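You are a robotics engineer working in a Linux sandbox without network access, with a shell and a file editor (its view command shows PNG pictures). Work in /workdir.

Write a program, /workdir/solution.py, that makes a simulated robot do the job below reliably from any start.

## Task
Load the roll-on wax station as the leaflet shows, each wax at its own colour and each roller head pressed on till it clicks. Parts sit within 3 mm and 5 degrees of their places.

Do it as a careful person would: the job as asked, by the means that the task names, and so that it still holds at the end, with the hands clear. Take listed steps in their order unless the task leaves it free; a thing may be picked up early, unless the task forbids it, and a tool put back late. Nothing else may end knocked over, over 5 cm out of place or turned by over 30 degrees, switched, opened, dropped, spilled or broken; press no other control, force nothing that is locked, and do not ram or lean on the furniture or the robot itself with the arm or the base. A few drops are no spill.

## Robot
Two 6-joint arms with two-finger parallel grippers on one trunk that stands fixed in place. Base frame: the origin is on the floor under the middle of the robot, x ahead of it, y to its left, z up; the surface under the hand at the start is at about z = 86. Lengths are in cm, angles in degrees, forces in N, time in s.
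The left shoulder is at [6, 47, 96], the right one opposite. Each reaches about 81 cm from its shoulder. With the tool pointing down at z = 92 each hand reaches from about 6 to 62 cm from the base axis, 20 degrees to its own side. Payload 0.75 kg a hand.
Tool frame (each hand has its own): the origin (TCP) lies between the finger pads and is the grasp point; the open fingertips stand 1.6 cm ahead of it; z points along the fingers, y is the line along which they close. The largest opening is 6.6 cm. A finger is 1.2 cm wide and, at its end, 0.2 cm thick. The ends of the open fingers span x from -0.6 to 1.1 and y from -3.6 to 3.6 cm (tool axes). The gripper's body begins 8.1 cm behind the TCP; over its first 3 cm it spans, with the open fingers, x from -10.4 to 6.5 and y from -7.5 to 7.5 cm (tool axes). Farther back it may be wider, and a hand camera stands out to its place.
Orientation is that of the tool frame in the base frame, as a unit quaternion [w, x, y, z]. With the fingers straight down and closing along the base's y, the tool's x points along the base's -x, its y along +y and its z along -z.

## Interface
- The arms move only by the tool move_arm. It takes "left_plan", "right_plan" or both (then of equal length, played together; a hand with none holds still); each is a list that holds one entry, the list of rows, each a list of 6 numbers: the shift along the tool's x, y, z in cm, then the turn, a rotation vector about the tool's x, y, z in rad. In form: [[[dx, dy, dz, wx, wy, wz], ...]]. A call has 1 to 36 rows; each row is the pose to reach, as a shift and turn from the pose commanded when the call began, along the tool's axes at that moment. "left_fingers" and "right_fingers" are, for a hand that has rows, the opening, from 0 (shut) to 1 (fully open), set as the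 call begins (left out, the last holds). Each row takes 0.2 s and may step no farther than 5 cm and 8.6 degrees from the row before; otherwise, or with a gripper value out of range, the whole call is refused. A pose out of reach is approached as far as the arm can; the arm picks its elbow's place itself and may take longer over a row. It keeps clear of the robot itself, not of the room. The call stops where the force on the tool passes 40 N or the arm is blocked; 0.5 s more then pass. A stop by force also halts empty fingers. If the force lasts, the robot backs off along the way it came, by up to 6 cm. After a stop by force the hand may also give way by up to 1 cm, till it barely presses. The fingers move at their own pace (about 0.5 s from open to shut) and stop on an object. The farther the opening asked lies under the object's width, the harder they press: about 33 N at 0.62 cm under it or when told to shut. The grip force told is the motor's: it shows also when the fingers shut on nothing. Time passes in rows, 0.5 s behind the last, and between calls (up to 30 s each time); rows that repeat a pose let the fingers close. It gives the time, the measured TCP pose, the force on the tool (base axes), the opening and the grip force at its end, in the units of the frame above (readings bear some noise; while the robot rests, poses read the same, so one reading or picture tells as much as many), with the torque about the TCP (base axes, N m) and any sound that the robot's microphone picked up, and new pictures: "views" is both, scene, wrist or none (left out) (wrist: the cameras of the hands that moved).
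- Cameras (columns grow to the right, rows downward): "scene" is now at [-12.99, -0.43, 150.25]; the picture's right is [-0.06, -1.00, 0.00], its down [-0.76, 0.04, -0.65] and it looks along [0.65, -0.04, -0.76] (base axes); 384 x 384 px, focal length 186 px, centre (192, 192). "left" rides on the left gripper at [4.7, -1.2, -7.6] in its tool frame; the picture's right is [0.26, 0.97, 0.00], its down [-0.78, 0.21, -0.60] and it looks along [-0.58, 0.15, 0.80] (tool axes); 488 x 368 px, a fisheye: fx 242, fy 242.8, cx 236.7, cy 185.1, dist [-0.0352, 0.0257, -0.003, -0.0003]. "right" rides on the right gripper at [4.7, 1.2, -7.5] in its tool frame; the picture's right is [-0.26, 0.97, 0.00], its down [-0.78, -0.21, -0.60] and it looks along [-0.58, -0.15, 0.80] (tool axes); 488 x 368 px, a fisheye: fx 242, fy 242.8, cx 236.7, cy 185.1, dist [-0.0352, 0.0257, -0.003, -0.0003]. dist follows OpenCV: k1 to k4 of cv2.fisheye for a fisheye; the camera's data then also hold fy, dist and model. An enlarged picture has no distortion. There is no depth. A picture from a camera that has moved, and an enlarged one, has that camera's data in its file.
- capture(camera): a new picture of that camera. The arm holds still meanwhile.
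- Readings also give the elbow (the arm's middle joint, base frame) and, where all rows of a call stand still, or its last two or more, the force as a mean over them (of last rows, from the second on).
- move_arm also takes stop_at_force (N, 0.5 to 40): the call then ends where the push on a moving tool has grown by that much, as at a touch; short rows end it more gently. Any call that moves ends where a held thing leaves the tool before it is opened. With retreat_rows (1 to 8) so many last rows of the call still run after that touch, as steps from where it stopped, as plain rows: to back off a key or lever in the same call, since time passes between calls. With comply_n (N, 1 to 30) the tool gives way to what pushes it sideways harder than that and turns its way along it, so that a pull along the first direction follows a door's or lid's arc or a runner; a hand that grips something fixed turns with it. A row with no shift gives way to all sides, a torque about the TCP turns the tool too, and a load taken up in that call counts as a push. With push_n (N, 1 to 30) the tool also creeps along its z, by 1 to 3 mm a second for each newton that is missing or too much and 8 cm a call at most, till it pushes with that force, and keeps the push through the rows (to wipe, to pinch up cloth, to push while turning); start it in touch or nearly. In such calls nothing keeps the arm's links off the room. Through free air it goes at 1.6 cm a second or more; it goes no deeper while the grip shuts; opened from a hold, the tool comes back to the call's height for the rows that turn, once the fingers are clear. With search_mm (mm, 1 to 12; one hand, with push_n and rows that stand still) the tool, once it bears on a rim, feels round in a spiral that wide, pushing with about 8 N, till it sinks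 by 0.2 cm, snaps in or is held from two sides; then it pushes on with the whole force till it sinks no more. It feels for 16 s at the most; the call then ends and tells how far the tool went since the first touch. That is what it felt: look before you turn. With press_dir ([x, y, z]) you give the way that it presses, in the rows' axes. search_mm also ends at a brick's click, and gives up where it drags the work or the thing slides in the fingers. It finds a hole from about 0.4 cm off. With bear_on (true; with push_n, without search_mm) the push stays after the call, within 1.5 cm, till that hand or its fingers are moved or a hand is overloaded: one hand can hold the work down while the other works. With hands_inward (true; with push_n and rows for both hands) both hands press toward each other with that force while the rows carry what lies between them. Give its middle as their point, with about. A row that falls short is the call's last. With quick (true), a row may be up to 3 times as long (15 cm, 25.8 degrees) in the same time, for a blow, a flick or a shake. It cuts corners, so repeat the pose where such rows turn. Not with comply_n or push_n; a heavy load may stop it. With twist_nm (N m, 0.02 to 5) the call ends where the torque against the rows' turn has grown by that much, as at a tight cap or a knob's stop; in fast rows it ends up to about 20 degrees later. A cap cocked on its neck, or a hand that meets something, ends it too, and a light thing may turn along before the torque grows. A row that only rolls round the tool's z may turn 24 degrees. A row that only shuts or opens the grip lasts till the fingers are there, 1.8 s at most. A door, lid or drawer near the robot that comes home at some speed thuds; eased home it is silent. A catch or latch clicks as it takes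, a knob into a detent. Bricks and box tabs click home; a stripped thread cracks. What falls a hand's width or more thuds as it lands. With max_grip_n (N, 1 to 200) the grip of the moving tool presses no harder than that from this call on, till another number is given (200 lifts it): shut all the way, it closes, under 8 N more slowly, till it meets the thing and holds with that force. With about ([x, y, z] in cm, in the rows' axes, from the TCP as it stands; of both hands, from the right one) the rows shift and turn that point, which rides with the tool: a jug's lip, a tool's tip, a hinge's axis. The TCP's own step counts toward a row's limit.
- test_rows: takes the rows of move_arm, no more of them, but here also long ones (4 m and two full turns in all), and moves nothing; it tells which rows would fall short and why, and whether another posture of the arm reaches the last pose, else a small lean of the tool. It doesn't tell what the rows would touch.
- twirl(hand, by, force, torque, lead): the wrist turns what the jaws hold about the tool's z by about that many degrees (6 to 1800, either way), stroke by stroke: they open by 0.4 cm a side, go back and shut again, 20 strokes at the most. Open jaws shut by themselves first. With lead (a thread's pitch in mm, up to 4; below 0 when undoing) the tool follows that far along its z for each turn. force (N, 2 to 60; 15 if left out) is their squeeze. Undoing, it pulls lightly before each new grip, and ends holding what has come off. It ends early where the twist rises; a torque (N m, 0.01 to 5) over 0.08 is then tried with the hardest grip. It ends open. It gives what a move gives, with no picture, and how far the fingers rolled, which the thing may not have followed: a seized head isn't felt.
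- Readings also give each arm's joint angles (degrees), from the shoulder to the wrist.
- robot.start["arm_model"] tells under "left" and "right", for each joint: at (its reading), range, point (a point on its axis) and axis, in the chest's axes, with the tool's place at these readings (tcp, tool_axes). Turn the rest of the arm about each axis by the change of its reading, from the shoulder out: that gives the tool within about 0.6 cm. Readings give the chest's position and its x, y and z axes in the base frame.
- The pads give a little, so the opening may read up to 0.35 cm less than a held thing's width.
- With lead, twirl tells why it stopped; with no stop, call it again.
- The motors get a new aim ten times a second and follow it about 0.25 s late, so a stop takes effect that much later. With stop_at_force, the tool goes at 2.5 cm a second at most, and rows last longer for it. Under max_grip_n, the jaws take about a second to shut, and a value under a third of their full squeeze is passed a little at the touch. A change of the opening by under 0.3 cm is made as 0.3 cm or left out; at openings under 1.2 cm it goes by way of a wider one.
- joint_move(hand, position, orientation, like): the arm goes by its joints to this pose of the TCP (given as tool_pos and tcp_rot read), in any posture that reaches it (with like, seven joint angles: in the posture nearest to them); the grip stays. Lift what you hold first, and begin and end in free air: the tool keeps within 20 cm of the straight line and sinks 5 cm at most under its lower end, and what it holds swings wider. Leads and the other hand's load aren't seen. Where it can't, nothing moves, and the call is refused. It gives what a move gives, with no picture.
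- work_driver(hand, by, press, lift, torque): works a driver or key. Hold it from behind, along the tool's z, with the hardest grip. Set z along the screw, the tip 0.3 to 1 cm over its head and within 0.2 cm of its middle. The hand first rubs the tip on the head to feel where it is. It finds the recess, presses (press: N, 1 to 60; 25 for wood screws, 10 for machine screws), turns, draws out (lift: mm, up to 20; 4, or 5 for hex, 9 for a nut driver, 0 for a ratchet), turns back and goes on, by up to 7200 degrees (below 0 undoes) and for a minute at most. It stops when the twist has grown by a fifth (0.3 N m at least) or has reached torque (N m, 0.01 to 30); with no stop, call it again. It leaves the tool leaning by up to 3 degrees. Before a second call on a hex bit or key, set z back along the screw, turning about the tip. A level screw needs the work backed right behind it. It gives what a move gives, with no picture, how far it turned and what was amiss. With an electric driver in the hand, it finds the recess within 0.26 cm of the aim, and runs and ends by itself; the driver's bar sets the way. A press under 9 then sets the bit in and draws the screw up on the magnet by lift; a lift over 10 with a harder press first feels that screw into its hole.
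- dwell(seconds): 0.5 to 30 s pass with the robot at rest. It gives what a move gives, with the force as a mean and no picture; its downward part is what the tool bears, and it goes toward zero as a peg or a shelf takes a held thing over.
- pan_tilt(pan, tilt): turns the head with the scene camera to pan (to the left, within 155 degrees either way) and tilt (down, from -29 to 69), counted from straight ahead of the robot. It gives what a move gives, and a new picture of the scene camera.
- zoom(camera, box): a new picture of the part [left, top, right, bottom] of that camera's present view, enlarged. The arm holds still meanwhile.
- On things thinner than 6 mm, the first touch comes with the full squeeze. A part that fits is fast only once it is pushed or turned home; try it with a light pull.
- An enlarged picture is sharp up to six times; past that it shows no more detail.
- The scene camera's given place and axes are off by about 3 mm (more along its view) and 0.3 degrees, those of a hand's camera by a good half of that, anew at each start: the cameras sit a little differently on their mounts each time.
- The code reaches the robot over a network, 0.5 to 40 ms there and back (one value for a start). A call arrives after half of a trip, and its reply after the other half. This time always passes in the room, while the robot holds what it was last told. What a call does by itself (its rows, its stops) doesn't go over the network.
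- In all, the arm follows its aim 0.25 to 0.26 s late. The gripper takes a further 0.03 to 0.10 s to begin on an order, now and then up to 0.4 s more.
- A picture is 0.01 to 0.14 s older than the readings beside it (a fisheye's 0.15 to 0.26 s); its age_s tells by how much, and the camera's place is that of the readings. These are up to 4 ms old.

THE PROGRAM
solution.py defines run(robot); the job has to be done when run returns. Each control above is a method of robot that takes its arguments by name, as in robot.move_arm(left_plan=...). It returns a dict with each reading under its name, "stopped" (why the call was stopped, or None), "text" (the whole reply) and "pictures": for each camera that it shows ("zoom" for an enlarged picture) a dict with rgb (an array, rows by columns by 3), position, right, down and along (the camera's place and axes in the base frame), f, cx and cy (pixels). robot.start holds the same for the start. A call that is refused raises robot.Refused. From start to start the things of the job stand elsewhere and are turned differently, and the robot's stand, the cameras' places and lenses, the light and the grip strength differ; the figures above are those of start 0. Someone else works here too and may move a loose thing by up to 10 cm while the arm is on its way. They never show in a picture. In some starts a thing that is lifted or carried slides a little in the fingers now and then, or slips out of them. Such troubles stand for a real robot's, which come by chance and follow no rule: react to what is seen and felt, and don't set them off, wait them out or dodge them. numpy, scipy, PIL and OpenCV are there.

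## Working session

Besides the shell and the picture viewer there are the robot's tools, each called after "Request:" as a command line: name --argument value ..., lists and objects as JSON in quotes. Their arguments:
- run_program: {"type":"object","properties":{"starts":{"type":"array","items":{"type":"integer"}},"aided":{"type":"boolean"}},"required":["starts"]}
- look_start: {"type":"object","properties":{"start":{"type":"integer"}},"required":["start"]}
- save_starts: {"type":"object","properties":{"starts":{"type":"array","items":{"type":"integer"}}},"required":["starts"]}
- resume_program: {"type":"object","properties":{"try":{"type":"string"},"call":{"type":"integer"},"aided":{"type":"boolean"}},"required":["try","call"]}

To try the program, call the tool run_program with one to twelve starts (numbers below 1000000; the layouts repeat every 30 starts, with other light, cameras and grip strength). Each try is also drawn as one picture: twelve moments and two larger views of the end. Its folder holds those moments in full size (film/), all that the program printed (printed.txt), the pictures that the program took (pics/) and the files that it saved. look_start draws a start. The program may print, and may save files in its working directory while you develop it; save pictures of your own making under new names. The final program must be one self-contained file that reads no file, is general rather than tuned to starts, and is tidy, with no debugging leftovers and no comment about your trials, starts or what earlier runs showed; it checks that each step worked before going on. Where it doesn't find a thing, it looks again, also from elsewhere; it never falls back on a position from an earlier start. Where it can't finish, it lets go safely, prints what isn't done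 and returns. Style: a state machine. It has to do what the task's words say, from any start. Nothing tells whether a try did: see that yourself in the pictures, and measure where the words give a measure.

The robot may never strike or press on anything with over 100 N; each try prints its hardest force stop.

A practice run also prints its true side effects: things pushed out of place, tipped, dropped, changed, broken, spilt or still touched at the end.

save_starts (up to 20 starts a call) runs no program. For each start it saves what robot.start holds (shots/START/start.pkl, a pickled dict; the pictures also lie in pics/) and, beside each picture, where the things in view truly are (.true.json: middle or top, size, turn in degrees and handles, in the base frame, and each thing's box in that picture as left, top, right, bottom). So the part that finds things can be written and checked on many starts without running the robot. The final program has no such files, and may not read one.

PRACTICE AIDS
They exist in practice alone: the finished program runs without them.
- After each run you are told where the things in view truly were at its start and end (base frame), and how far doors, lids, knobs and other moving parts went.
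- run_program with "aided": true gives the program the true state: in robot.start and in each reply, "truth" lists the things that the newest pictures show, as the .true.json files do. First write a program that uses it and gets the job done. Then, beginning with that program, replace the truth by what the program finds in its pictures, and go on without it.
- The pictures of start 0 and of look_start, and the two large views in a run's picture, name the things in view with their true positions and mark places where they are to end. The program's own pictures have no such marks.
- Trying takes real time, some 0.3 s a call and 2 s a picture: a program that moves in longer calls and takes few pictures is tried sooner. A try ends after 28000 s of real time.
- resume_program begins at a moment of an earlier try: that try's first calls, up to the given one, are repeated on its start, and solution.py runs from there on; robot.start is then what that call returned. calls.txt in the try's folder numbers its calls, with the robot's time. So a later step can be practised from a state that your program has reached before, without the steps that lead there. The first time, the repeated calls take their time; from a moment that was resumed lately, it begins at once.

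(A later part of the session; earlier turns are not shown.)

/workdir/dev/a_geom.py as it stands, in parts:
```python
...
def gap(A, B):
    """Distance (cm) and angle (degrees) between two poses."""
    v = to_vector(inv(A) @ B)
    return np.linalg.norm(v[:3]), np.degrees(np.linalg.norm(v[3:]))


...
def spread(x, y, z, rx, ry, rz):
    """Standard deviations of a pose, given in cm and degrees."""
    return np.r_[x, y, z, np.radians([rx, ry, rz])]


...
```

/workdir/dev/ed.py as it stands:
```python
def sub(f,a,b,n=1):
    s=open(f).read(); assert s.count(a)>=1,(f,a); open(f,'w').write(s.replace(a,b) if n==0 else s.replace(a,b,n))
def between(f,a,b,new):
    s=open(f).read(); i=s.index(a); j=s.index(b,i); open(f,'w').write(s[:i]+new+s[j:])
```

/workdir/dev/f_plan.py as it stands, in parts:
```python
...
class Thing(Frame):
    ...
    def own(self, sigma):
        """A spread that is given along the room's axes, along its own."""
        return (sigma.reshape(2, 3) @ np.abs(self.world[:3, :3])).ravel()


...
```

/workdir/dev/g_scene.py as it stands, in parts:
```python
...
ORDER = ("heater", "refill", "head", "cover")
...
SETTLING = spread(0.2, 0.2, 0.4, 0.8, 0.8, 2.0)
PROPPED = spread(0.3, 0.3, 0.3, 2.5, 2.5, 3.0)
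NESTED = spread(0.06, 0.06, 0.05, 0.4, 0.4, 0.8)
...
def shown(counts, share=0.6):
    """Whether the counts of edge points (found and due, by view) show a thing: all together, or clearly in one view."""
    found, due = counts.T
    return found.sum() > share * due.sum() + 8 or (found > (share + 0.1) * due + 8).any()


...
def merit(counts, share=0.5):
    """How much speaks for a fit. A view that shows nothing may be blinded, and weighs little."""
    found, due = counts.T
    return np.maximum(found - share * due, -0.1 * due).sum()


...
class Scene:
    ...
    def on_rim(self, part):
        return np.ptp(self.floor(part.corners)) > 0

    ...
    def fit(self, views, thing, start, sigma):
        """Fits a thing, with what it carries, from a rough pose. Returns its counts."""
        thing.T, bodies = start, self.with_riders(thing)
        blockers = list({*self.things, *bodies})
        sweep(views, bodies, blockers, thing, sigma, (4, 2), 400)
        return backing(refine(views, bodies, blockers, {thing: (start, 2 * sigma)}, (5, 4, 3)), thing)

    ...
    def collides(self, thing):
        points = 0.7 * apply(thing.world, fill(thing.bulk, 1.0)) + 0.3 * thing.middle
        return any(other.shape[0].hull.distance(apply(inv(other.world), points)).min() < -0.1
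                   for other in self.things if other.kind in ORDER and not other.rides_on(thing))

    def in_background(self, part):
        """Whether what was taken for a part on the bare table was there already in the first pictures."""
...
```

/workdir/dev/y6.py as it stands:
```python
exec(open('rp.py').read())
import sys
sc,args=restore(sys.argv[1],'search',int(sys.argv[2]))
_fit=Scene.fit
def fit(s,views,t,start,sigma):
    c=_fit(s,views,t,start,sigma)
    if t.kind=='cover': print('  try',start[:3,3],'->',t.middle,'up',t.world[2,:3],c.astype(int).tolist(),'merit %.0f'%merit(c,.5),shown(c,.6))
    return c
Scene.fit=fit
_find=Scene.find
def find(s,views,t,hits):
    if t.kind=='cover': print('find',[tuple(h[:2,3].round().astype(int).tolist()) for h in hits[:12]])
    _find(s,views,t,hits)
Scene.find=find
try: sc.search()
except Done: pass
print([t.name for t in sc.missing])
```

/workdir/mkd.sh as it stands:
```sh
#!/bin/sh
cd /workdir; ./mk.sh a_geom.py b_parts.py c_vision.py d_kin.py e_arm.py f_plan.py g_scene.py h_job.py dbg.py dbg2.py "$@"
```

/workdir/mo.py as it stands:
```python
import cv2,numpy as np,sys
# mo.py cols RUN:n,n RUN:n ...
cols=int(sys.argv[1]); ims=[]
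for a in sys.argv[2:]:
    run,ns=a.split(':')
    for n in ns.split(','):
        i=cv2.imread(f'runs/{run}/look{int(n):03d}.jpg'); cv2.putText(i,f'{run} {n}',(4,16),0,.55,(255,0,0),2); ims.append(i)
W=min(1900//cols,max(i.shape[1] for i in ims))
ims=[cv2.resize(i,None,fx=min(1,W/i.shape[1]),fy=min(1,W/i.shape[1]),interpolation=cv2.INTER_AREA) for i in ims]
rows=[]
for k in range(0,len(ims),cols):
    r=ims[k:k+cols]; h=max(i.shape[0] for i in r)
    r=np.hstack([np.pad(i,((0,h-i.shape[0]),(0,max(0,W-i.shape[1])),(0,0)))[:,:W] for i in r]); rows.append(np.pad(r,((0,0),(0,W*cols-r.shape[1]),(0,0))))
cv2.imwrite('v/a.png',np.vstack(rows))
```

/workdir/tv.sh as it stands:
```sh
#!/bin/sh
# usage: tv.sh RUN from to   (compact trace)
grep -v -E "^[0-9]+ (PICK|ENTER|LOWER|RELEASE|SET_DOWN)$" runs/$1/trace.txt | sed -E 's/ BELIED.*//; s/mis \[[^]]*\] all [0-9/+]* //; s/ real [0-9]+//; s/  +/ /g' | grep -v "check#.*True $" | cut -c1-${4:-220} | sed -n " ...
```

```bash
cd /workdir/dev; python3 - <<'E'
from ed import *
between('g_scene.py','        for thing.T in hits:','        seats = [','''        for thing.T in hits:
            gaps = [(distance, angle) for distance, angle in (gap(thing.T, T) for T in tries) if distance < 3]
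            if len(gaps) < 3 and all(distance > 1.5 or 25 < angle < 155 for distance, angle in gaps) and not self.collides(thing):
                tries.append(thing.T)
            if len(tries) == (12 if self.thorough else 7):
                break
''')
between('g_scene.py','        best = (0, None)\n','            in_place =','''        fits = []
        lying = spread(0.4, 0.4, 0.03 if self.levelled else 0.4, 0.2, 0.2, 40 / thing.size.max())
        for k, thing.T in enumerate(tries + seats):
            propped = thing.kind in ORDER and self.on_rim(thing)
            sigma = NESTED if k >= len(tries) else thing.own(SETTLING if thing.raised else PROPPED if propped else lying)
            share = 0.45 if k >= len(tries) or thing.kind not in ORDER else 0.6       # these are partly hidden
            counts = self.fit(views, thing, thing.T, sigma)
            if merit(counts, share - 0.1) > 0 and shown(counts, share) and not self.collides(thing):
                if thing.kind not in ORDER or not self.in_background(thing):
                    fits.append((merit(counts, share), thing.T))
        if fits:
            thing.T, thing.located = max(fits, key=lambda fit: fit[0])[1], True
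''')
E
OMP_NUM_THREADS=1 python3 y6.py 019_start49 14 2>&1 | cut -c1-150 | tail -1; cd ..; ./mkd.sh
```

```text
[]
```

Request:
run_program --starts '[75,49,96,91,92,95,97,98,100,102,106,108]'

```text
start 75: the program ran to its end; ended at 681 s after 425 calls; force stops 0; side effects: none; picture: runs/020_start75/film.png
truly, at the start (base frame, cm): wax heater dock middle [38.5, 26.4, 87.7], turned -92.0 degrees; cartridge heater middle [42.8, -0.8, 91.3], turned 83.0 degrees; honey wax refill middle [33.1, -18.0, 92.0], turned -94.0 degrees; dust cover middle [26.7, -27.3, 87.7], turned -94.0 degrees; cartridge heater middle [39.8, -11.0, 91.3], turned 178.0 degrees; rose wax refill middle [34.6, 1.6, 92.0], turned -94.0 degrees; dust cover middle [32.9, -27.8, 87.7], turned -94.0 degrees; cartridge heater middle [38.9, -20.4, 91.3], turned 71.0 degrees; azulene wax refill middle [33.9, -8.2, 92.0], turned -94.0 degrees; dust cover middle [39.1, -28.2, 87.7], turned -94.0 degrees; yellow roller head middle [27.8, -7.7, 87.8], turned -94.0 degrees; pink roller head middle [28.5, -14.0, 87.5], turned -128.0 degrees; blue roller head middle [27.9, -2.5, 87.5], turned -18.0 degrees; waxing parts tray middle [34.0, -13.1, 86.4], turned -94.0 degrees; facial sponge middle [52.0, -35.0, 87.2]; practice pad middle [54.5, -16.0, 87.1], turned -90.0 degrees
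truly, at the end (base frame, cm): wax heater dock middle [38.5, 26.4, 87.7], turned -92.0 degrees; cartridge heater middle [39.3, 18.4, 92.3], turned 88.0 degrees; honey wax refill middle [32.3, 9.8, 89.1], turned 85.0 degrees; dust cover middle [26.8, -27.4, 87.7], turned -95.0 degrees; cartridge heater middle [39.6, 26.3, 92.3], turned -92.0 degrees; rose wax refill middle [39.6, 26.3, 94.6], turned -92.0 degrees; dust cover middle [33.0, -27.9, 87.7], turned -95.0 degrees; cartridge heater middle [39.8, 34.4, 92.3], turned 88.0 degrees; azulene wax refill middle [39.2, 18.3, 94.6], turned -91.0 degrees; dust cover middle [39.2, -28.4, 87.7], turned -95.0 degrees; yellow roller head middle [28.1, -7.8, 87.8], turned -95.0 degrees; pink roller head middle [28.7, -14.1, 87.5], turned -128.0 degrees; blue roller head middle [35.0, -10.3, 87.5], turned -30.0 degrees; wax station leaflet middle [32.8, 66.4, 99.3], turned -88.0 degrees; facial sponge middle [52.0, -35.0, 87.2]; waxing parts tray middle [34.2, -13.3, 86.4], turned -95.0 degrees
truly, parts that move: palettes drawer slides from 0 (shut) to 308 (open) mm: 0 at the start, 0 to 0 on the way, 0 at the end; bench scale tare button slides from 0 (shut) to 2 (open) mm: -0 at the start, -0 to -0 on the way, -0 at the end; sachets drawer slides from 0 (shut) to 308 (open) mm: 0 at the start, 0 to 0 on the way, 0 at the end
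SET_DOWN: the heater doesn't come to stand
ENTER: the left arm stopped: stopped in row 8 (left hand): the held thing left the tool; the commanded pose is now the measured one
Not done: honey refill, honey head, honey cover, rose head, rose cover, azulene head, azulene cover
real 1228 s, moves 11, troubles 2

start 49: the program ran to its end; ended at 768 s after 554 calls; force stops 0; side effects: none; picture: runs/020_start49/film.png
truly, at the start (base frame, cm): wax heater dock middle [32.6, 37.2, 87.7], turned 91.0 degrees; cartridge heater middle [40.7, 11.6, 91.3], turned -96.0 degrees; honey wax refill middle [31.3, -5.8, 92.0], turned -67.0 degrees; dust cover middle [26.0, -16.1, 87.7], turned -91.0 degrees; cartridge heater middle [38.7, 3.1, 91.3], turned -91.0 degrees; rose wax refill middle [32.4, 13.1, 92.0], turned -91.0 degrees; dust cover middle [32.2, -16.3, 87.7], turned -91.0 degrees; cartridge heater middle [38.4, -6.7, 91.3], turned -91.0 degrees; azulene wax refill middle [31.2, 3.2, 92.0], turned -166.0 degrees; dust cover middle [38.4, -16.5, 87.7], turned -91.0 degrees; yellow roller head middle [26.1, 3.5, 87.8], turned -91.0 degrees; pink roller head middle [25.1, -8.9, 87.5], turned -173.0 degrees; blue roller head middle [28.0, 11.2, 87.5], turned 130.0 degrees; waxing parts tray middle [32.6, -1.6, 86.4], turned -91.0 degrees; practice pad middle [54.5, -6.0, 87.1], turned -90.0 degrees; facial sponge middle [52.0, -25.0, 87.2]
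truly, at the end (base frame, cm): wax heater dock middle [32.6, 37.2, 87.7], turned 91.0 degrees; cartridge heater middle [31.7, 29.1, 92.3], turned -89.0 degrees; honey wax refill middle [31.7, 29.1, 94.6], turned -89.0 degrees; dust cover middle [31.7, 29.1, 101.1], turned -88.0 degrees; cartridge heater middle [31.6, 37.1, 92.3], turned -88.0 degrees; rose wax refill middle [31.7, 37.1, 94.6], turned -88.0 degrees; dust cover middle [31.7, 37.0, 101.1], turned -88.0 degrees; cartridge heater middle [31.5, 45.2, 92.3], turned 91.0 degrees; azulene wax refill middle [31.5, 45.2, 94.6], turned -90.0 degrees; dust cover middle [31.4, 45.2, 101.1], turned 90.0 degrees; yellow roller head middle [31.7, 29.1, 100.8], turned -89.0 degrees; pink roller head middle [31.7, 37.1, 100.8], turned 92.0 degrees; blue roller head middle [31.5, 45.2, 100.8], turned -89.0 degrees; open clay mask tub middle [53.0, 37.0, 87.5], turned -90.0 degrees; facial sponge middle [52.0, -25.0, 87.2]; facial sponge middle [55.0, -34.0, 87.2]
truly, parts that move: palettes drawer slides from 0 (shut) to 308 (open) mm: 0 at the start, 0 to 0 on the way, 0 at the end; sachets drawer slides from 0 (shut) to 308 (open) mm: 0 at the start, 0 to 0 on the way, 0 at the end; bench scale tare button slides from 0 (shut) to 2 (open) mm: -0 at the start, -0 to -0 on the way, -0 at the end; lash cases drawer slides from 0 (shut) to 308 (open) mm: 0 at the start, 0 to 0 on the way, 0 at the end
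The wax station is loaded.
real 1342 s, moves 15, troubles 0

start 96: the program ran to its end; ended at 1112 s after 782 calls; force stops 0; side effects: none; picture: runs/020_start96/film.png
truly, at the start (base frame, cm): wax heater dock middle [41.8, 34.5, 87.7], turned -75.0 degrees; cartridge heater middle [45.9, 8.9, 91.3], turned -93.0 degrees; honey wax refill middle [38.7, -13.2, 92.0], turned -57.0 degrees; dust cover middle [32.0, -19.7, 87.7], turned -93.0 degrees; cartridge heater middle [45.3, -0.9, 91.3], turned -93.0 degrees; rose wax refill middle [39.3, 7.9, 92.0], turned 177.0 degrees; dust cover middle [38.2, -20.1, 87.7], turned -93.0 degrees; cartridge heater middle [44.7, -10.7, 91.3], turned -93.0 degrees; azulene wax refill middle [38.6, -2.1, 92.0], turned -55.0 degrees; dust cover middle [43.8, -21.9, 87.7], turned -90.0 degrees; yellow roller head middle [31.3, -2.8, 87.6], turned -61.0 degrees; pink roller head middle [32.5, -12.8, 87.5], turned 64.0 degrees; blue roller head middle [33.3, 9.6, 87.8], turned -93.0 degrees; waxing parts tray middle [39.0, -5.4, 86.4], turned -93.0 degrees; practice pad middle [59.5, 15.0, 87.1], turned -90.0 degrees; practice pad middle [59.5, -6.0, 87.1], turned -90.0 degrees
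truly, at the end (base frame, cm): wax heater dock middle [41.8, 34.5, 87.7], turned -75.0 degrees; cartridge heater middle [44.8, 27.0, 92.3], turned -75.0 degrees; honey wax refill middle [40.7, 42.5, 94.6], turned 105.0 degrees; dust cover middle [44.7, 27.0, 101.1], turned -74.0 degrees; cartridge heater middle [42.8, 34.7, 92.3], turned 106.0 degrees; rose wax refill middle [42.7, 34.7, 94.6], turned 106.0 degrees; dust cover middle [42.8, 34.6, 101.1], turned -75.0 degrees; cartridge heater middle [40.7, 42.5, 92.3], turned 104.0 degrees; azulene wax refill middle [44.8, 27.0, 94.6], turned -75.0 degrees; dust cover middle [40.6, 42.5, 101.1], turned 104.0 degrees; yellow roller head middle [40.7, 42.5, 100.8], turned -76.0 degrees; pink roller head middle [42.7, 34.7, 100.8], turned 105.0 degrees; blue roller head middle [44.8, 27.0, 100.8], turned -74.0 degrees
truly, parts that move: palettes drawer slides from 0 (shut) to 308 (open) mm: 0 at the start, 0 to 0 on the way, 0 at the end; bench scale tare button slides from 0 (shut) to 2 (open) mm: -0 at the start, -0 to -0 on the way, -0 at the end; sachets drawer slides from 0 (shut) to 308 (open) mm: 0 at the start, 0 to 0 on the way, 0 at the end; ampoules drawer slides from 0 (shut) to 308 (open) mm: 0 at the start, 0 to 0 on the way, 0 at the end
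PICK: something has been moved
The wax station is loaded.
real 1694 s, moves 22, troubles 1

start 91: the program ran to its end; ended at 980 s after 695 calls; force stops 0; side effects: none; picture: runs/020_start91/film.png
truly, at the start (base frame, cm): wax heater dock middle [42.1, 28.5, 87.7], turned -100.0 degrees; cartridge heater middle [46.0, 8.4, 91.3], turned -115.0 degrees; honey wax refill middle [39.0, -12.5, 92.0], turned -92.0 degrees; dust cover middle [33.0, -22.0, 87.7], turned -92.0 degrees; cartridge heater middle [45.9, -2.9, 91.3], turned -92.0 degrees; rose wax refill middle [39.7, 7.1, 92.0], turned -92.0 degrees; dust cover middle [39.2, -19.5, 87.7], turned 168.0 degrees; cartridge heater middle [45.5, -12.7, 91.3], turned -92.0 degrees; azulene wax refill middle [39.2, -5.0, 92.0], turned -141.0 degrees; dust cover middle [43.1, -24.7, 87.7], turned -7.0 degrees; yellow roller head middle [33.3, -2.4, 87.8], turned -92.0 degrees; pink roller head middle [32.9, -12.2, 87.8], turned -92.0 degrees; blue roller head middle [33.6, 7.4, 87.8], turned -92.0 degrees; waxing parts tray middle [39.7, -7.6, 86.4], turned -92.0 degrees; practice pad middle [59.5, 10.0, 87.1], turned -90.0 degrees; palettes drawer middle [45.4, -1.0, 74.2], slid to 0.0 (shut 0.0, open 30.8)
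truly, at the end (base frame, cm): wax heater dock middle [42.1, 28.5, 87.7], turned -101.0 degrees; cartridge heater middle [41.6, 20.4, 92.3], turned -100.0 degrees; honey wax refill middle [44.6, 36.2, 94.6], turned 79.0 degrees; dust cover middle [43.0, 28.2, 101.1], turned -100.0 degrees; cartridge heater middle [43.1, 28.2, 92.3], turned 79.0 degrees; rose wax refill middle [43.0, 28.2, 94.6], turned -101.0 degrees; dust cover middle [41.6, 20.3, 101.1], turned -100.0 degrees; cartridge heater middle [44.6, 36.2, 92.3], turned 79.0 degrees; azulene wax refill middle [41.5, 20.4, 94.6], turned -100.0 degrees; dust cover middle [44.5, 36.2, 101.1], turned -102.0 degrees; yellow roller head middle [44.6, 36.2, 100.8], turned 78.0 degrees; pink roller head middle [43.0, 28.2, 100.8], turned -100.0 degrees; blue roller head middle [41.5, 20.4, 100.8], turned -100.0 degrees; wax station leaflet middle [38.7, 72.7, 99.3], turned -92.0 degrees
truly, parts that move: palettes drawer slides from 0 (shut) to 308 (open) mm: 0 at the start, 0 to 0 on the way, 0 at the end; bench scale tare button slides from 0 (shut) to 2 (open) mm: -0 at the start, -0 to -0 on the way, -0 at the end; sachets drawer slides from 0 (shut) to 308 (open) mm: 0 at the start, 0 to 0 on the way, 0 at the end; ampoules drawer slides from 0 (shut) to 308 (open) mm: 0 at the start, 0 to 0 on the way, 0 at the end
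PICK: missed the azulene head
The wax station is loaded.
real 1537 s, moves 19, troubles 1

start 92: the program ran to its end; ended at 1199 s after 872 calls; force stops 0; side effects: none; picture: runs/020_start92/film.png
truly, at the start (base frame, cm): wax heater dock middle [46.5, 26.3, 87.7], turned -85.0 degrees; cartridge heater middle [48.8, 3.1, 91.3], turned -86.0 degrees; honey wax refill middle [43.5, -16.9, 92.0], turned -86.0 degrees; dust cover middle [38.1, -29.7, 87.7], turned -16.0 degrees; cartridge heater middle [49.4, -6.7, 91.3], turned -86.0 degrees; rose wax refill middle [42.3, 2.7, 92.0], turned -86.0 degrees; dust cover middle [44.6, -26.7, 87.7], turned -86.0 degrees; cartridge heater middle [50.0, -16.5, 91.3], turned -86.0 degrees; azulene wax refill middle [42.9, -7.1, 92.0], turned -86.0 degrees; dust cover middle [50.8, -26.3, 87.7], turned -86.0 degrees; yellow roller head middle [36.8, -7.5, 87.8], turned -86.0 degrees; pink roller head middle [37.6, -15.7, 87.5], turned 86.0 degrees; blue roller head middle [37.3, 5.3, 87.5], turned 26.0 degrees; waxing parts tray middle [43.7, -12.0, 86.4], turned -86.0 degrees; wiping cloth middle [65.7, -61.7, 86.3], its own corners [[74.6, -71.1, 86.3], [75.1, -53.4, 86.5], [57.4, -52.7, 86.3], [56.9, -70.4, 86.4]], 100% lying open; practice pad middle [64.5, 5.0, 87.1], turned -90.0 degrees
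truly, at the end (base frame, cm): wax heater dock middle [46.5, 26.3, 87.7], turned -85.0 degrees; cartridge heater middle [48.3, 18.4, 92.3], turned -84.0 degrees; honey wax refill middle [46.7, 34.3, 94.6], turned 95.0 degrees; dust cover middle [46.7, 34.4, 101.2], turned -84.0 degrees; cartridge heater middle [47.5, 26.4, 92.3], turned -85.0 degrees; rose wax refill middle [47.5, 26.4, 94.6], turned -85.0 degrees; dust cover middle [47.5, 26.5, 101.2], turned -85.0 degrees; cartridge heater middle [46.8, 34.3, 92.3], turned 95.0 degrees; azulene wax refill middle [48.3, 18.3, 94.6], turned -84.0 degrees; dust cover middle [48.3, 18.3, 101.2], turned -84.0 degrees; yellow roller head middle [46.7, 34.3, 100.8], turned 96.0 degrees; pink roller head middle [47.5, 26.4, 100.8], turned 95.0 degrees; blue roller head middle [48.3, 18.3, 100.8], turned 96.0 degrees; wax station leaflet middle [45.0, 65.5, 99.3], turned -87.0 degrees
truly, parts that move: palettes drawer slides from 0 (shut) to 308 (open) mm: 0 at the start, 0 to 0 on the way, 0 at the end; bench scale tare button slides from 0 (shut) to 2 (open) mm: -0 at the start, -0 to -0 on the way, -0 at the end; sachets drawer slides from 0 (shut) to 308 (open) mm: 0 at the start, 0 to 0 on the way, 0 at the end; ampoules drawer slides from 0 (shut) to 308 (open) mm: 0 at the start, 0 to 0 on the way, 0 at the end
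PICK: missed the cover
The wax station is loaded.
real 1784 s, moves 22, troubles 1

start 95: the program ran to its end; ended at 1133 s after 832 calls; force stops 0; side effects: none; picture: runs/020_start95/film.png
truly, at the start (base frame, cm): wax heater dock middle [32.9, 20.7, 87.7], turned -108.0 degrees; cartridge heater middle [38.8, -5.1, 91.3], turned -91.0 degrees; honey wax refill middle [31.8, -24.6, 92.0], turned -91.0 degrees; dust cover middle [25.9, -34.2, 87.7], turned -91.0 degrees; cartridge heater middle [38.5, -14.9, 91.3], turned -91.0 degrees; rose wax refill middle [32.6, -3.2, 92.0], turned 76.0 degrees; dust cover middle [32.1, -34.4, 87.7], turned -91.0 degrees; cartridge heater middle [38.3, -24.7, 91.3], turned -91.0 degrees; azulene wax refill middle [32.0, -14.8, 92.0], turned -91.0 degrees; dust cover middle [38.3, -34.5, 87.7], turned -91.0 degrees; yellow roller head middle [26.3, -17.4, 87.5], turned 54.0 degrees; pink roller head middle [25.7, -24.4, 87.8], turned -91.0 degrees; blue roller head middle [26.7, -1.6, 87.5], turned 165.0 degrees; wax station leaflet middle [34.6, 59.8, 99.3], turned -95.0 degrees; waxing parts tray middle [32.4, -19.7, 86.4], turned -91.0 degrees; mask bowl middle [55.0, 54.0, 89.1], turned 90.0 degrees
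truly, at the end (base frame, cm): wax heater dock middle [32.9, 20.7, 87.7], turned -108.0 degrees; cartridge heater middle [31.3, 12.8, 92.3], turned -109.0 degrees; honey wax refill middle [36.3, 28.0, 94.6], turned 71.0 degrees; dust cover middle [31.4, 12.9, 101.1], turned -108.0 degrees; cartridge heater middle [33.8, 20.3, 92.3], turned -108.0 degrees; rose wax refill middle [33.8, 20.3, 94.6], turned 72.0 degrees; dust cover middle [33.8, 20.3, 101.2], turned -108.0 degrees; cartridge heater middle [36.3, 28.0, 92.3], turned 71.0 degrees; azulene wax refill middle [31.3, 12.8, 94.6], turned -109.0 degrees; dust cover middle [36.2, 28.0, 101.2], turned 70.0 degrees; yellow roller head middle [36.3, 28.0, 100.8], turned -110.0 degrees; pink roller head middle [33.8, 20.3, 100.8], turned -108.0 degrees; blue roller head middle [31.3, 12.8, 100.8], turned 72.0 degrees; wax station leaflet middle [34.6, 59.8, 99.3], turned -95.0 degrees; waxing parts tray middle [32.4, -19.7, 86.4], turned -91.0 degrees; facial sponge middle [52.0, -40.0, 87.2]
truly, parts that move: palettes drawer slides from 0 (shut) to 308 (open) mm: 0 at the start, 0 to 0 on the way, 0 at the end; sachets drawer slides from 0 (shut) to 308 (open) mm: 0 at the start, 0 to 0 on the way, 0 at the end; bench scale tare button slides from 0 (shut) to 2 (open) mm: -0 at the start, -0 to -0 on the way, -0 at the end; ampoules drawer slides from 0 (shut) to 308 (open) mm: 0 at the start, 0 to 0 on the way, 0 at the end
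The wax station is loaded.
real 1738 s, moves 22, troubles 0

start 97: the program ran to its end; ended at 1413 s after 1079 calls; force stops 0; side effects: none; picture: runs/020_start97/film.png
truly, at the start (base frame, cm): wax heater dock middle [45.8, 19.5, 87.7], turned -80.0 degrees; cartridge heater middle [51.2, -2.4, 91.3], turned -91.0 degrees; honey wax refill middle [44.4, -21.8, 92.0], turned -91.0 degrees; dust cover middle [38.5, -31.5, 87.7], turned -91.0 degrees; cartridge heater middle [51.1, -12.2, 91.3], turned -91.0 degrees; rose wax refill middle [43.5, -6.4, 92.0], turned 14.0 degrees; dust cover middle [44.7, -31.7, 87.7], turned -91.0 degrees; cartridge heater middle [50.9, -22.0, 91.3], turned -91.0 degrees; azulene wax refill middle [44.6, -12.0, 92.0], turned -91.0 degrees; dust cover middle [50.9, -31.8, 87.7], turned -91.0 degrees; yellow roller head middle [38.5, -11.9, 87.8], turned -91.0 degrees; pink roller head middle [38.3, -21.7, 87.8], turned -91.0 degrees; blue roller head middle [43.7, -1.3, 87.5], turned 166.0 degrees; waxing parts tray middle [45.0, -17.0, 86.4], turned -91.0 degrees; practice pad middle [64.5, -21.0, 87.1], turned -90.0 degrees; palettes drawer middle [50.4, -11.0, 74.2], slid to 0.0 (shut 0.0, open 30.8)
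truly, at the end (base frame, cm): wax heater dock middle [45.8, 19.5, 87.7], turned -80.0 degrees; cartridge heater middle [48.3, 11.7, 92.3], turned -80.0 degrees; honey wax refill middle [45.3, 27.6, 94.6], turned -79.0 degrees; dust cover middle [48.3, 11.6, 101.1], turned -80.0 degrees; cartridge heater middle [46.8, 19.7, 92.3], turned -79.0 degrees; rose wax refill middle [46.8, 19.7, 94.6], turned 101.0 degrees; dust cover middle [46.8, 19.7, 101.1], turned -78.0 degrees; cartridge heater middle [45.3, 27.5, 92.3], turned 100.0 degrees; azulene wax refill middle [48.3, 11.7, 94.6], turned -79.0 degrees; dust cover middle [45.3, 27.6, 101.1], turned 103.0 degrees; yellow roller head middle [45.3, 27.6, 100.8], turned 102.0 degrees; pink roller head middle [46.8, 19.7, 100.8], turned -78.0 degrees; blue roller head middle [48.3, 11.7, 100.8], turned 100.0 degrees; wax station leaflet middle [46.6, 55.8, 99.3], turned -89.0 degrees; waxing parts tray middle [45.0, -17.0, 86.4], turned -91.0 degrees
truly, parts that move: palettes drawer slides from 0 (shut) to 308 (open) mm: 0 at the start, 0 to 0 on the way, 0 at the end; bench scale tare button slides from 0 (shut) to 2 (open) mm: -0 at the start, -0 to -0 on the way, -0 at the end; sachets drawer slides from 0 (shut) to 308 (open) mm: 0 at the start, 0 to 0 on the way, 0 at the end
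SET_DOWN: the right arm stopped: stopped in row 7 (right hand): the held thing left the tool; the commanded pose is now the measured one
PICK: something has been moved
The wax station is loaded.
real 2092 s, moves 26, troubles 2

start 98: the program ran to its end; ended at 799 s after 579 calls; force stops 0; side effects: none; picture: runs/020_start98/film.png
truly, at the start (base frame, cm): wax heater dock middle [33.8, 35.2, 87.7], turned 108.0 degrees; cartridge heater middle [39.6, 10.6, 91.3], turned -93.0 degrees; honey wax refill middle [33.3, -11.2, 92.0], turned -67.0 degrees; dust cover middle [26.0, -18.2, 87.7], turned -93.0 degrees; cartridge heater middle [39.1, 0.8, 91.3], turned -93.0 degrees; rose wax refill middle [33.1, 10.9, 92.0], turned -93.0 degrees; dust cover middle [32.2, -18.5, 87.7], turned -93.0 degrees; cartridge heater middle [38.6, -9.0, 91.3], turned -93.0 degrees; azulene wax refill middle [32.6, 1.1, 92.0], turned -93.0 degrees; dust cover middle [40.0, -21.3, 87.7], turned 76.0 degrees; yellow roller head middle [25.4, 0.5, 87.6], turned -137.0 degrees; pink roller head middle [26.1, -8.4, 87.8], turned -93.0 degrees; blue roller head middle [27.0, 11.2, 87.8], turned -93.0 degrees; waxing parts tray middle [32.9, -3.8, 86.4], turned -93.0 degrees; practice pad middle [54.5, 15.0, 87.1], turned -90.0 degrees; practice pad middle [54.5, -6.0, 87.1], turned -90.0 degrees
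truly, at the end (base frame, cm): wax heater dock middle [33.8, 35.2, 87.7], turned 108.0 degrees; cartridge heater middle [35.4, 27.2, 92.3], turned -72.0 degrees; honey wax refill middle [35.4, 27.2, 94.6], turned -72.0 degrees; dust cover middle [35.4, 27.2, 101.1], turned -72.0 degrees; cartridge heater middle [32.8, 34.8, 92.3], turned -72.0 degrees; rose wax refill middle [32.9, 34.8, 94.6], turned -72.0 degrees; dust cover middle [32.9, 34.7, 101.1], turned -72.0 degrees; cartridge heater middle [30.3, 42.5, 92.3], turned 108.0 degrees; azulene wax refill middle [30.3, 42.4, 94.6], turned 108.0 degrees; dust cover middle [30.3, 42.4, 101.1], turned -71.0 degrees; yellow roller head middle [35.4, 27.2, 100.8], turned -72.0 degrees; pink roller head middle [32.9, 34.8, 100.8], turned -72.0 degrees; blue roller head middle [30.3, 42.4, 100.8], turned -72.0 degrees; open clay mask tub middle [53.0, 37.0, 87.5], turned -90.0 degrees; wax station leaflet middle [33.9, 73.6, 99.3], turned -84.0 degrees; facial sponge middle [52.0, -25.0, 87.2]
truly, parts that move: palettes drawer slides from 0 (shut) to 308 (open) mm: 0 at the start, 0 to 0 on the way, 0 at the end; bench scale tare button slides from 0 (shut) to 2 (open) mm: -0 at the start, -0 to -0 on the way, -0 at the end; sachets drawer slides from 0 (shut) to 308 (open) mm: 0 at the start, 0 to 0 on the way, 0 at the end; ampoules drawer slides from 0 (shut) to 308 (open) mm: 0 at the start, 0 to 0 on the way, 0 at the end
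The wax station is loaded.
real 1362 s, moves 15, troubles 0

start 100: the program ran to its end; ended at 1055 s after 778 calls; force stops 0; side effects: none; picture: runs/020_start100/film.png
truly, at the start (base frame, cm): wax heater dock middle [45.9, 31.9, 87.7], turned -92.0 degrees; cartridge heater middle [48.9, 9.5, 91.3], turned -86.0 degrees; honey wax refill middle [43.0, -8.7, 92.0], turned 21.0 degrees; dust cover middle [38.7, -20.6, 87.7], turned -86.0 degrees; cartridge heater middle [49.5, -0.2, 91.3], turned -86.0 degrees; rose wax refill middle [42.4, 6.2, 92.0], turned 46.0 degrees; dust cover middle [44.7, -22.7, 87.7], turned 3.0 degrees; cartridge heater middle [50.2, -10.0, 91.3], turned -86.0 degrees; azulene wax refill middle [43.0, -0.7, 92.0], turned -86.0 degrees; dust cover middle [44.3, -16.4, 87.7], turned -51.0 degrees; yellow roller head middle [36.9, -1.1, 87.8], turned -86.0 degrees; pink roller head middle [37.6, -10.9, 87.8], turned -86.0 degrees; blue roller head middle [36.3, 8.7, 87.8], turned -86.0 degrees; waxing parts tray middle [43.9, -5.5, 86.4], turned -86.0 degrees; wiping cloth middle [65.7, -56.8, 86.3], its own corners [[74.6, -66.1, 86.3], [75.1, -48.4, 86.5], [57.4, -47.7, 86.3], [56.8, -65.4, 86.4]], 100% lying open; palettes drawer middle [50.4, -1.0, 74.2], slid to 0.0 (shut 0.0, open 30.8)
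truly, at the end (base frame, cm): wax heater dock middle [45.9, 31.9, 87.7], turned -92.0 degrees; cartridge heater middle [46.7, 23.8, 92.3], turned -92.0 degrees; honey wax refill middle [47.1, 39.9, 94.6], turned 88.0 degrees; dust cover middle [47.0, 31.7, 101.1], turned 89.0 degrees; cartridge heater middle [47.0, 31.8, 92.3], turned -92.0 degrees; rose wax refill middle [47.0, 31.8, 94.6], turned 88.0 degrees; dust cover middle [47.2, 39.9, 101.1], turned -91.0 degrees; cartridge heater middle [47.1, 39.9, 92.3], turned 88.0 degrees; azulene wax refill middle [46.8, 23.8, 94.6], turned -91.0 degrees; dust cover middle [46.7, 23.8, 101.1], turned 88.0 degrees; yellow roller head middle [47.1, 39.9, 100.8], turned 88.0 degrees; pink roller head middle [47.0, 31.8, 100.8], turned -91.0 degrees; blue roller head middle [46.8, 23.8, 100.8], turned -92.0 degrees
truly, parts that move: palettes drawer slides from 0 (shut) to 308 (open) mm: 0 at the start, 0 to 0 on the way, 0 at the end; bench scale tare button slides from 0 (shut) to 2 (open) mm: -0 at the start, -0 to -0 on the way, -0 at the end; sachets drawer slides from 0 (shut) to 308 (open) mm: 0 at the start, 0 to 0 on the way, 0 at the end; lash cases drawer slides from 0 (shut) to 308 (open) mm: 0 at the start, 0 to 0 on the way, 0 at the end
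The wax station is loaded.
real 1655 s, moves 20, troubles 0

start 102: the program ran to its end; ended at 953 s after 705 calls; force stops 0; side effects: none; picture: runs/020_start102/film.png
truly, at the start (base frame, cm): wax heater dock middle [37.2, 31.4, 87.7], turned 111.0 degrees; cartridge heater middle [44.9, 8.9, 91.3], turned -92.0 degrees; honey wax refill middle [36.0, -13.5, 92.0], turned 124.0 degrees; dust cover middle [31.5, -20.0, 87.7], turned -92.0 degrees; cartridge heater middle [44.5, -0.9, 91.3], turned -92.0 degrees; rose wax refill middle [38.4, 9.1, 92.0], turned -92.0 degrees; dust cover middle [37.7, -20.3, 87.7], turned -92.0 degrees; cartridge heater middle [44.1, -10.7, 91.3], turned -92.0 degrees; azulene wax refill middle [38.0, -0.7, 92.0], turned -92.0 degrees; dust cover middle [43.9, -20.5, 87.7], turned -92.0 degrees; yellow roller head middle [31.2, -2.2, 87.5], turned 179.0 degrees; pink roller head middle [30.1, -10.4, 87.5], turned 93.0 degrees; blue roller head middle [32.3, 9.4, 87.8], turned -92.0 degrees; waxing parts tray middle [38.3, -5.6, 86.4], turned -92.0 degrees; practice pad middle [59.5, 10.0, 87.1], turned -90.0 degrees; open clay mask tub middle [58.0, 32.0, 87.5], turned -90.0 degrees
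truly, at the end (base frame, cm): wax heater dock middle [37.2, 31.4, 87.7], turned 111.0 degrees; cartridge heater middle [39.2, 23.6, 92.3], turned -69.0 degrees; honey wax refill middle [39.2, 23.6, 94.6], turned 112.0 degrees; dust cover middle [39.1, 23.6, 101.1], turned -68.0 degrees; cartridge heater middle [36.3, 31.0, 92.3], turned -69.0 degrees; rose wax refill middle [36.3, 31.0, 94.6], turned -68.0 degrees; dust cover middle [36.3, 30.9, 101.1], turned -68.0 degrees; cartridge heater middle [33.4, 38.6, 92.3], turned 111.0 degrees; azulene wax refill middle [33.4, 38.6, 94.6], turned 112.0 degrees; dust cover middle [33.4, 38.5, 101.1], turned 112.0 degrees; yellow roller head middle [39.2, 23.6, 100.8], turned 112.0 degrees; pink roller head middle [36.3, 31.0, 100.8], turned 112.0 degrees; blue roller head middle [33.4, 38.6, 100.8], turned -69.0 degrees; wax station leaflet middle [39.5, 69.7, 99.3], turned -91.0 degrees
truly, parts that move: palettes drawer slides from 0 (shut) to 308 (open) mm: 0 at the start, 0 to 0 on the way, 0 at the end; bench scale tare button slides from 0 (shut) to 2 (open) mm: -0 at the start, -0 to -0 on the way, -0 at the end; sachets drawer slides from 0 (shut) to 308 (open) mm: 0 at the start, 0 to 0 on the way, 0 at the end; lash cases drawer slides from 0 (shut) to 308 (open) mm: 0 at the start, 0 to 0 on the way, 0 at the end
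The wax station is loaded.
real 1546 s, moves 19, troubles 0

start 106: the program ran to its end; ended at 793 s after 558 calls; force stops 0; side effects: none; picture: runs/020_start106/film.png
truly, at the start (base frame, cm): wax heater dock middle [33.2, 35.1, 87.7], turned -89.0 degrees; cartridge heater middle [41.1, 11.6, 91.3], turned -92.0 degrees; honey wax refill middle [32.7, -8.4, 92.0], turned 116.0 degrees; dust cover middle [28.0, -17.4, 87.7], turned -92.0 degrees; cartridge heater middle [40.8, 1.8, 91.3], turned -92.0 degrees; rose wax refill middle [34.6, 11.8, 92.0], turned -92.0 degrees; dust cover middle [34.2, -17.6, 87.7], turned -92.0 degrees; cartridge heater middle [41.6, -6.5, 91.3], turned -72.0 degrees; azulene wax refill middle [35.1, 6.0, 92.0], turned -8.0 degrees; dust cover middle [40.4, -21.2, 87.7], turned 13.0 degrees; yellow roller head middle [28.2, 2.2, 87.8], turned -92.0 degrees; pink roller head middle [27.9, -7.6, 87.8], turned -92.0 degrees; blue roller head middle [28.5, 12.0, 87.8], turned -92.0 degrees; waxing parts tray middle [34.6, -2.9, 86.4], turned -92.0 degrees; practice pad middle [54.5, -6.0, 87.1], turned -90.0 degrees; practice pad middle [54.5, 15.0, 87.1], turned -90.0 degrees
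truly, at the end (base frame, cm): wax heater dock middle [33.2, 35.1, 87.7], turned -89.0 degrees; cartridge heater middle [34.2, 27.1, 92.3], turned -89.0 degrees; honey wax refill middle [34.1, 43.0, 94.6], turned -90.0 degrees; dust cover middle [34.2, 27.0, 101.2], turned 91.0 degrees; cartridge heater middle [34.2, 35.1, 92.3], turned -89.0 degrees; rose wax refill middle [34.3, 35.0, 94.6], turned -89.0 degrees; dust cover middle [34.4, 35.0, 101.1], turned -89.0 degrees; cartridge heater middle [34.1, 43.1, 92.3], turned 90.0 degrees; azulene wax refill middle [34.2, 27.1, 94.6], turned -90.0 degrees; dust cover middle [34.1, 43.0, 101.2], turned -90.0 degrees; yellow roller head middle [34.1, 43.1, 100.9], turned 90.0 degrees; pink roller head middle [34.3, 35.0, 100.8], turned -89.0 degrees; blue roller head middle [34.2, 27.1, 100.8], turned -89.0 degrees; open clay mask tub middle [53.0, 37.0, 87.5], turned -90.0 degrees; facial sponge middle [52.0, -25.0, 87.2]; facial sponge middle [55.0, -34.0, 87.2]
truly, parts that move: palettes drawer slides from 0 (shut) to 308 (open) mm: 0 at the start, 0 to 0 on the way, 0 at the end; bench scale tare button slides from 0 (shut) to 2 (open) mm: -0 at the start, -0 to -0 on the way, -0 at the end; sachets drawer slides from 0 (shut) to 308 (open) mm: 0 at the start, 0 to 0 on the way, 0 at the end; ampoules drawer slides from 0 (shut) to 308 (open) mm: 0 at the start, 0 to 0 on the way, 0 at the end
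The wax station is loaded.
real 1375 s, moves 15, troubles 0

start 108: the program ran to its end; ended at 1094 s after 791 calls; force stops 0; side effects: none; picture: runs/020_start108/film.png
truly, at the start (base frame, cm): wax heater dock middle [42.7, 29.9, 87.7], turned -95.0 degrees; cartridge heater middle [45.3, 3.1, 91.3], turned -91.0 degrees; honey wax refill middle [38.5, -16.3, 92.0], turned -91.0 degrees; dust cover middle [32.6, -26.0, 87.7], turned -91.0 degrees; cartridge heater middle [45.1, -6.7, 91.3], turned -91.0 degrees; rose wax refill middle [35.5, 6.7, 92.0], turned 13.0 degrees; dust cover middle [38.8, -26.2, 87.7], turned -91.0 degrees; cartridge heater middle [45.0, -16.5, 91.3], turned -91.0 degrees; azulene wax refill middle [37.5, -8.4, 92.0], turned 169.0 degrees; dust cover middle [45.0, -26.3, 87.7], turned -91.0 degrees; yellow roller head middle [32.1, -14.7, 87.5], turned -42.0 degrees; pink roller head middle [32.9, -20.5, 87.5], turned -2.0 degrees; blue roller head middle [32.2, -3.3, 87.5], turned 85.0 degrees; waxing parts tray middle [39.0, -11.5, 86.4], turned -91.0 degrees; practice pad middle [59.5, -11.0, 87.1], turned -90.0 degrees; facial sponge middle [57.0, -30.0, 87.2]
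truly, at the end (base frame, cm): wax heater dock middle [42.7, 29.9, 87.7], turned -95.0 degrees; cartridge heater middle [43.1, 21.8, 92.3], turned -95.0 degrees; honey wax refill middle [44.4, 37.8, 94.6], turned 85.0 degrees; dust cover middle [43.1, 21.7, 101.1], turned -93.0 degrees; cartridge heater middle [43.8, 29.7, 92.3], turned -95.0 degrees; rose wax refill middle [43.7, 29.7, 94.6], turned -94.0 degrees; dust cover middle [43.7, 29.8, 101.1], turned -95.0 degrees; cartridge heater middle [44.4, 37.8, 92.3], turned 85.0 degrees; azulene wax refill middle [43.1, 21.7, 94.6], turned -95.0 degrees; dust cover middle [44.4, 37.8, 101.1], turned 85.0 degrees; yellow roller head middle [44.4, 37.8, 100.8], turned -96.0 degrees; pink roller head middle [43.8, 29.7, 100.8], turned 85.0 degrees; blue roller head middle [43.1, 21.7, 100.8], turned 86.0 degrees; wax station leaflet middle [37.8, 70.7, 99.3], turned -94.0 degrees; waxing parts tray middle [39.1, -11.4, 86.4], turned -91.0 degrees
truly, parts that move: palettes drawer slides from 0 (shut) to 308 (open) mm: 0 at the start, 0 to 0 on the way, 0 at the end; bench scale tare button slides from 0 (shut) to 2 (open) mm: -0 at the start, -0 to -0 on the way, -0 at the end; sachets drawer slides from 0 (shut) to 308 (open) mm: 0 at the start, 0 to 0 on the way, 0 at the end; lash cases drawer slides from 0 (shut) to 308 (open) mm: 0 at the start, 0 to 0 on the way, 0 at the end; ampoules drawer slides from 0 (shut) to 308 (open) mm: 0 at the start, 0 to 0 on the way, 0 at the end
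The wax station is loaded.
real 1641 s, moves 22, troubles 0
```

```bash
cd /workdir; ./tv.sh 020_start75 1 400 200 | grep -v -E "steer|go \[" | tail -42; grep -B12 -A3 NOTOUCH runs/020_start75/trace.txt | sed -E 's/ BELIED.*//; s/  +/ /g' | cut -c1-200
```

```text
430 look#52 l | dock [-.01 0 .01][-.1 .2 -0] 60/60+293/329 | heater [-.04 -.03 -.02][-.2 0 -.1] 85/91+138/148 | tool [-0 -.02 -.05][-0 -0 .1] 13/54+1/26 | hold [-.03 .02 .03][0 .1 .2] 109/122+124/160
447 look#53 l | refill [-.06 .01 .07][.1 -0 1.1] 67/75+32/53 | tool [.01 0 .01][-.1 -.2 -.1] 43/93+37/77
447 check#54 True arefi:53/87
447 MOVE rose refill [34.51 1.44 92] left final [39.44 26.31 89] tilt 30 w 2.2 cost 0.4 call 293
452 check#55 True arefi:60/101
452 look#56 l | refill [.03 .03 .03][0 -.1 .2] 154/188+189/190 | tool [.03 -.03 .03][.1 .1 -.1] 51/92+57/57
465 check#57 True arefi:63/101
465 look#58 l | dock [0 -.04 .06][-.2 .1 .1] 127/131+347/384 | heater [-.01 -.04 -.01][-.1 -.1 -.1] 56/59+172/186 | tool [-.06 -.01 -.04][0 .1 -0] 19/54+13/27 | hold [.04 .01 -.01][-.4 -.1 0] 141/173+
468 look#59 l | dock [-0 -0 .05][-.2 .1 0] 136/138+355/388 | heater [-.01 -.05 -.02][-.1 -.2 -.2] 80/85+136/146 | tool [.04 -0 .02][0 -0 0] 6/53+8/28 | hold [-.03 .01 .01][.1 .1 .1] 138/172+159/161
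486 look#60 l | refill [.01 -.02 .07][.1 -.1 .8] 72/75+49/54 | tool [0 -.01 0][-0 -0 -.1] 43/93+51/93
486 check#61 True arefi:63/101
486 MOVE honey refill [32.97 -18.14 92] right to [33 2.02 86.4] tilt 30 w 2.2 cost 5.6 call 330
504 check#62 True arefi:62/101
504 look#63 r | refill [.02 -.01 .01][-.2 0 .1] 159/187+188/192 | tool [.01 -.05 -.04][.1 0 -0] 48/95+87/96
514 check#64 True hrefi:94/155 arefi:64/101
514 look#65 r | tool [-.01 .1 .04][.1 -0 -.1] 33/93+82/90 | hold [-.04 -.06 .05][-.6 -0 1.4] 123/174+155/155
518 look#66 r | tool [-.06 -.05 .01][-.1 -.2 .1] 36/93+81/85 | hold [.01 -0 0][-0 0 .1] 126/174+150/153
532 look#67 r | refill [.15 .14 .01][-.2 -.1 1.5] 142/148+173/174 | tool [.01 -.02 -.02][.1 .1 -0] 50/95+96/96
532 check#68 True arefi:63/101
532 MOVE honey refill [32.79 2.06 92.01] left final [39.7 34.3 89.07] tilt 20 w 2.2 cost 0.5 call 366
546 check#69 True rrefi:4/6 arefi:62/101
546 look#70 l | refill [0 .03 .03][-0 0 .4] 158/201+182/186 | tool [-.02 -.06 0][-.2 .1 -.1] 56/93+0/0
554 REPLY 376 stopped in row 8 (left hand): the held thing left the tool; the commanded pose is now the measured one {}
554 TROUBLE Trouble('the left arm stopped: stopped in row 8 (left hand): the held thing left the tool; the commanded pose is now the measured one')
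554 RECOVER
555 LOST honey refill [32.82 2.26 100.08]
563 check#71 True arefi:63/101
563 SEARCH
565 FOUND honey refill [31.92 9.7 89.12] up [-.99 .05 -.13]
565 find#72 ('refill', 'heater') missing []
565 MOVE azulene head [27.78 -2.64 87.49] right to [35.5 -9.27 87.5] tilt 0 w 5.0 cost 3.6 call 386
595 check#73 True arefi:64/101
595 look#74 r | head [.03 -.01 0][0 .1 -0] 124/138+69/75 | tool [-.09 .07 -.03][.5 .1 .2] 47/92+43/43
604 check#75 True arefi:63/101 ahead:56/89
604 look#76 r | tool [-.11 .08 -.09][-.7 1.2 .2] 29/73+85/96 | hold [.07 -.01 .16][-.1 -2.4 0] 102/114+47/62
614 look#77 r | head [-.02 .05 .06][-.4 0 -.2] 123/137+66/88 | tool [-.04 -.04 0][-0 1 .2] 50/87+88/96
614 check#78 True arefi:64/101
614 LOST honey refill [31.92 9.7 89.12]
614 SEARCH
645 FOUND honey refill [32.13 9.71 89.13] up [-.99 .05 -.12]
645 find#79 ('refill', 'heater') missing []
645 FINISH
176 steer [-0 -.03 .12 .01 -.16 .01] F [16 19.3 .3] w 3.63
177 steer [.12 .01 .23 .44 .04 .14] F [14.2 15.9 .5] w 3.63
178 steer [.17 -.01 .21 .44 -.12 .1] F [9.7 10.9 -1.2] w 3.63
179 steer [-.16 .04 .04 -.16 -.06 -.3] F [5.8 6.9 -2] w 3.63
179 steer [-0 .11 .12 .16 -.4 .27] F [8.8 10.5 1.7] w 3.63
180 steer [.06 .08 .1 .26 -.26 .05] F [2 2.6 .3] w 3.63
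181 steer [-.15 -.12 .06 -.15 .38 -.09] F [-10.6 -11.9 -4.9] w 3.63
182 steer [.01 -.01 .11 .07 -.06 -.05] F [-2.5 -3.1 .5] w 3.63
182 steer [.12 .07 .14 .25 -.37 -.15] F [-.1 -.7 1.8] w 3.63
183 steer [.1 .09 -.01 .26 -.26 .05] F [3.4 4.7 3.8] w 3.63
184 steer [.1 .09 -.01 .26 -.26 .05] F [-8.2 -8.6 .2] w 3.63
184 steer [.07 .06 -.01 .28 -.2 .4] F [-8.3 -8.9 1.3] w 3.63
184 NOTOUCH
184 TROUBLE Trouble("the heater doesn't come to stand")
184 RECOVER
194 check#16 True 
```

```bash
cd /workdir; python3 mo.py 1 020_start75:72,79; cd dev;  OMP_NUM_THREADS=1 python3 y5.py 020_start75 999 | grep -v "route from park"
```

```text
dock [38.41 26.35 87.75] yaw -92 up [-0 -0 1]
tray [33.83 -13.24 86.46] yaw 86 up [-0 -0 1]
honey refill [32.13 9.71 89.13] yaw -97 up [-.99 .05 -.12]
rose refill [39.46 26.26 94.63] yaw 88 up [.01 0 1]
azulene refill [39.14 18.26 94.61] yaw 88 up [0 -0 1]
heater [39.46 26.27 92.35] yaw 88 up [.01 0 1]
heater [39.71 34.29 92.39] yaw 88 up [0 0 1]
heater [39.14 18.27 92.33] yaw 88 up [0 -0 1]
honey head [27.65 -7.88 87.8] yaw 85 up [0 0 1]
rose head [28.27 -14.1 87.48] yaw -128 up [0 1 -.01]
azulene head [34.67 -10.44 87.56] yaw -30 up [-0 1 .01]
cover [38.93 -28.43 87.68] yaw 86 up [0 -.01 1]
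cover [26.5 -27.46 87.66] yaw 85 up [-0 -0 1]
cover [32.71 -27.96 87.63] yaw 85 up [0 -0 1]
tray [22 -34.48 86] [45.66 8 86.92]
seat [39.7 34.3 89.07]
honey refill start grips [0 0] [inf inf]
seat grips [[7, 0], [7, 0]] [[0.30446913838386536, inf], [0.30446913838386536, inf]]
None 15.072294473648071
```

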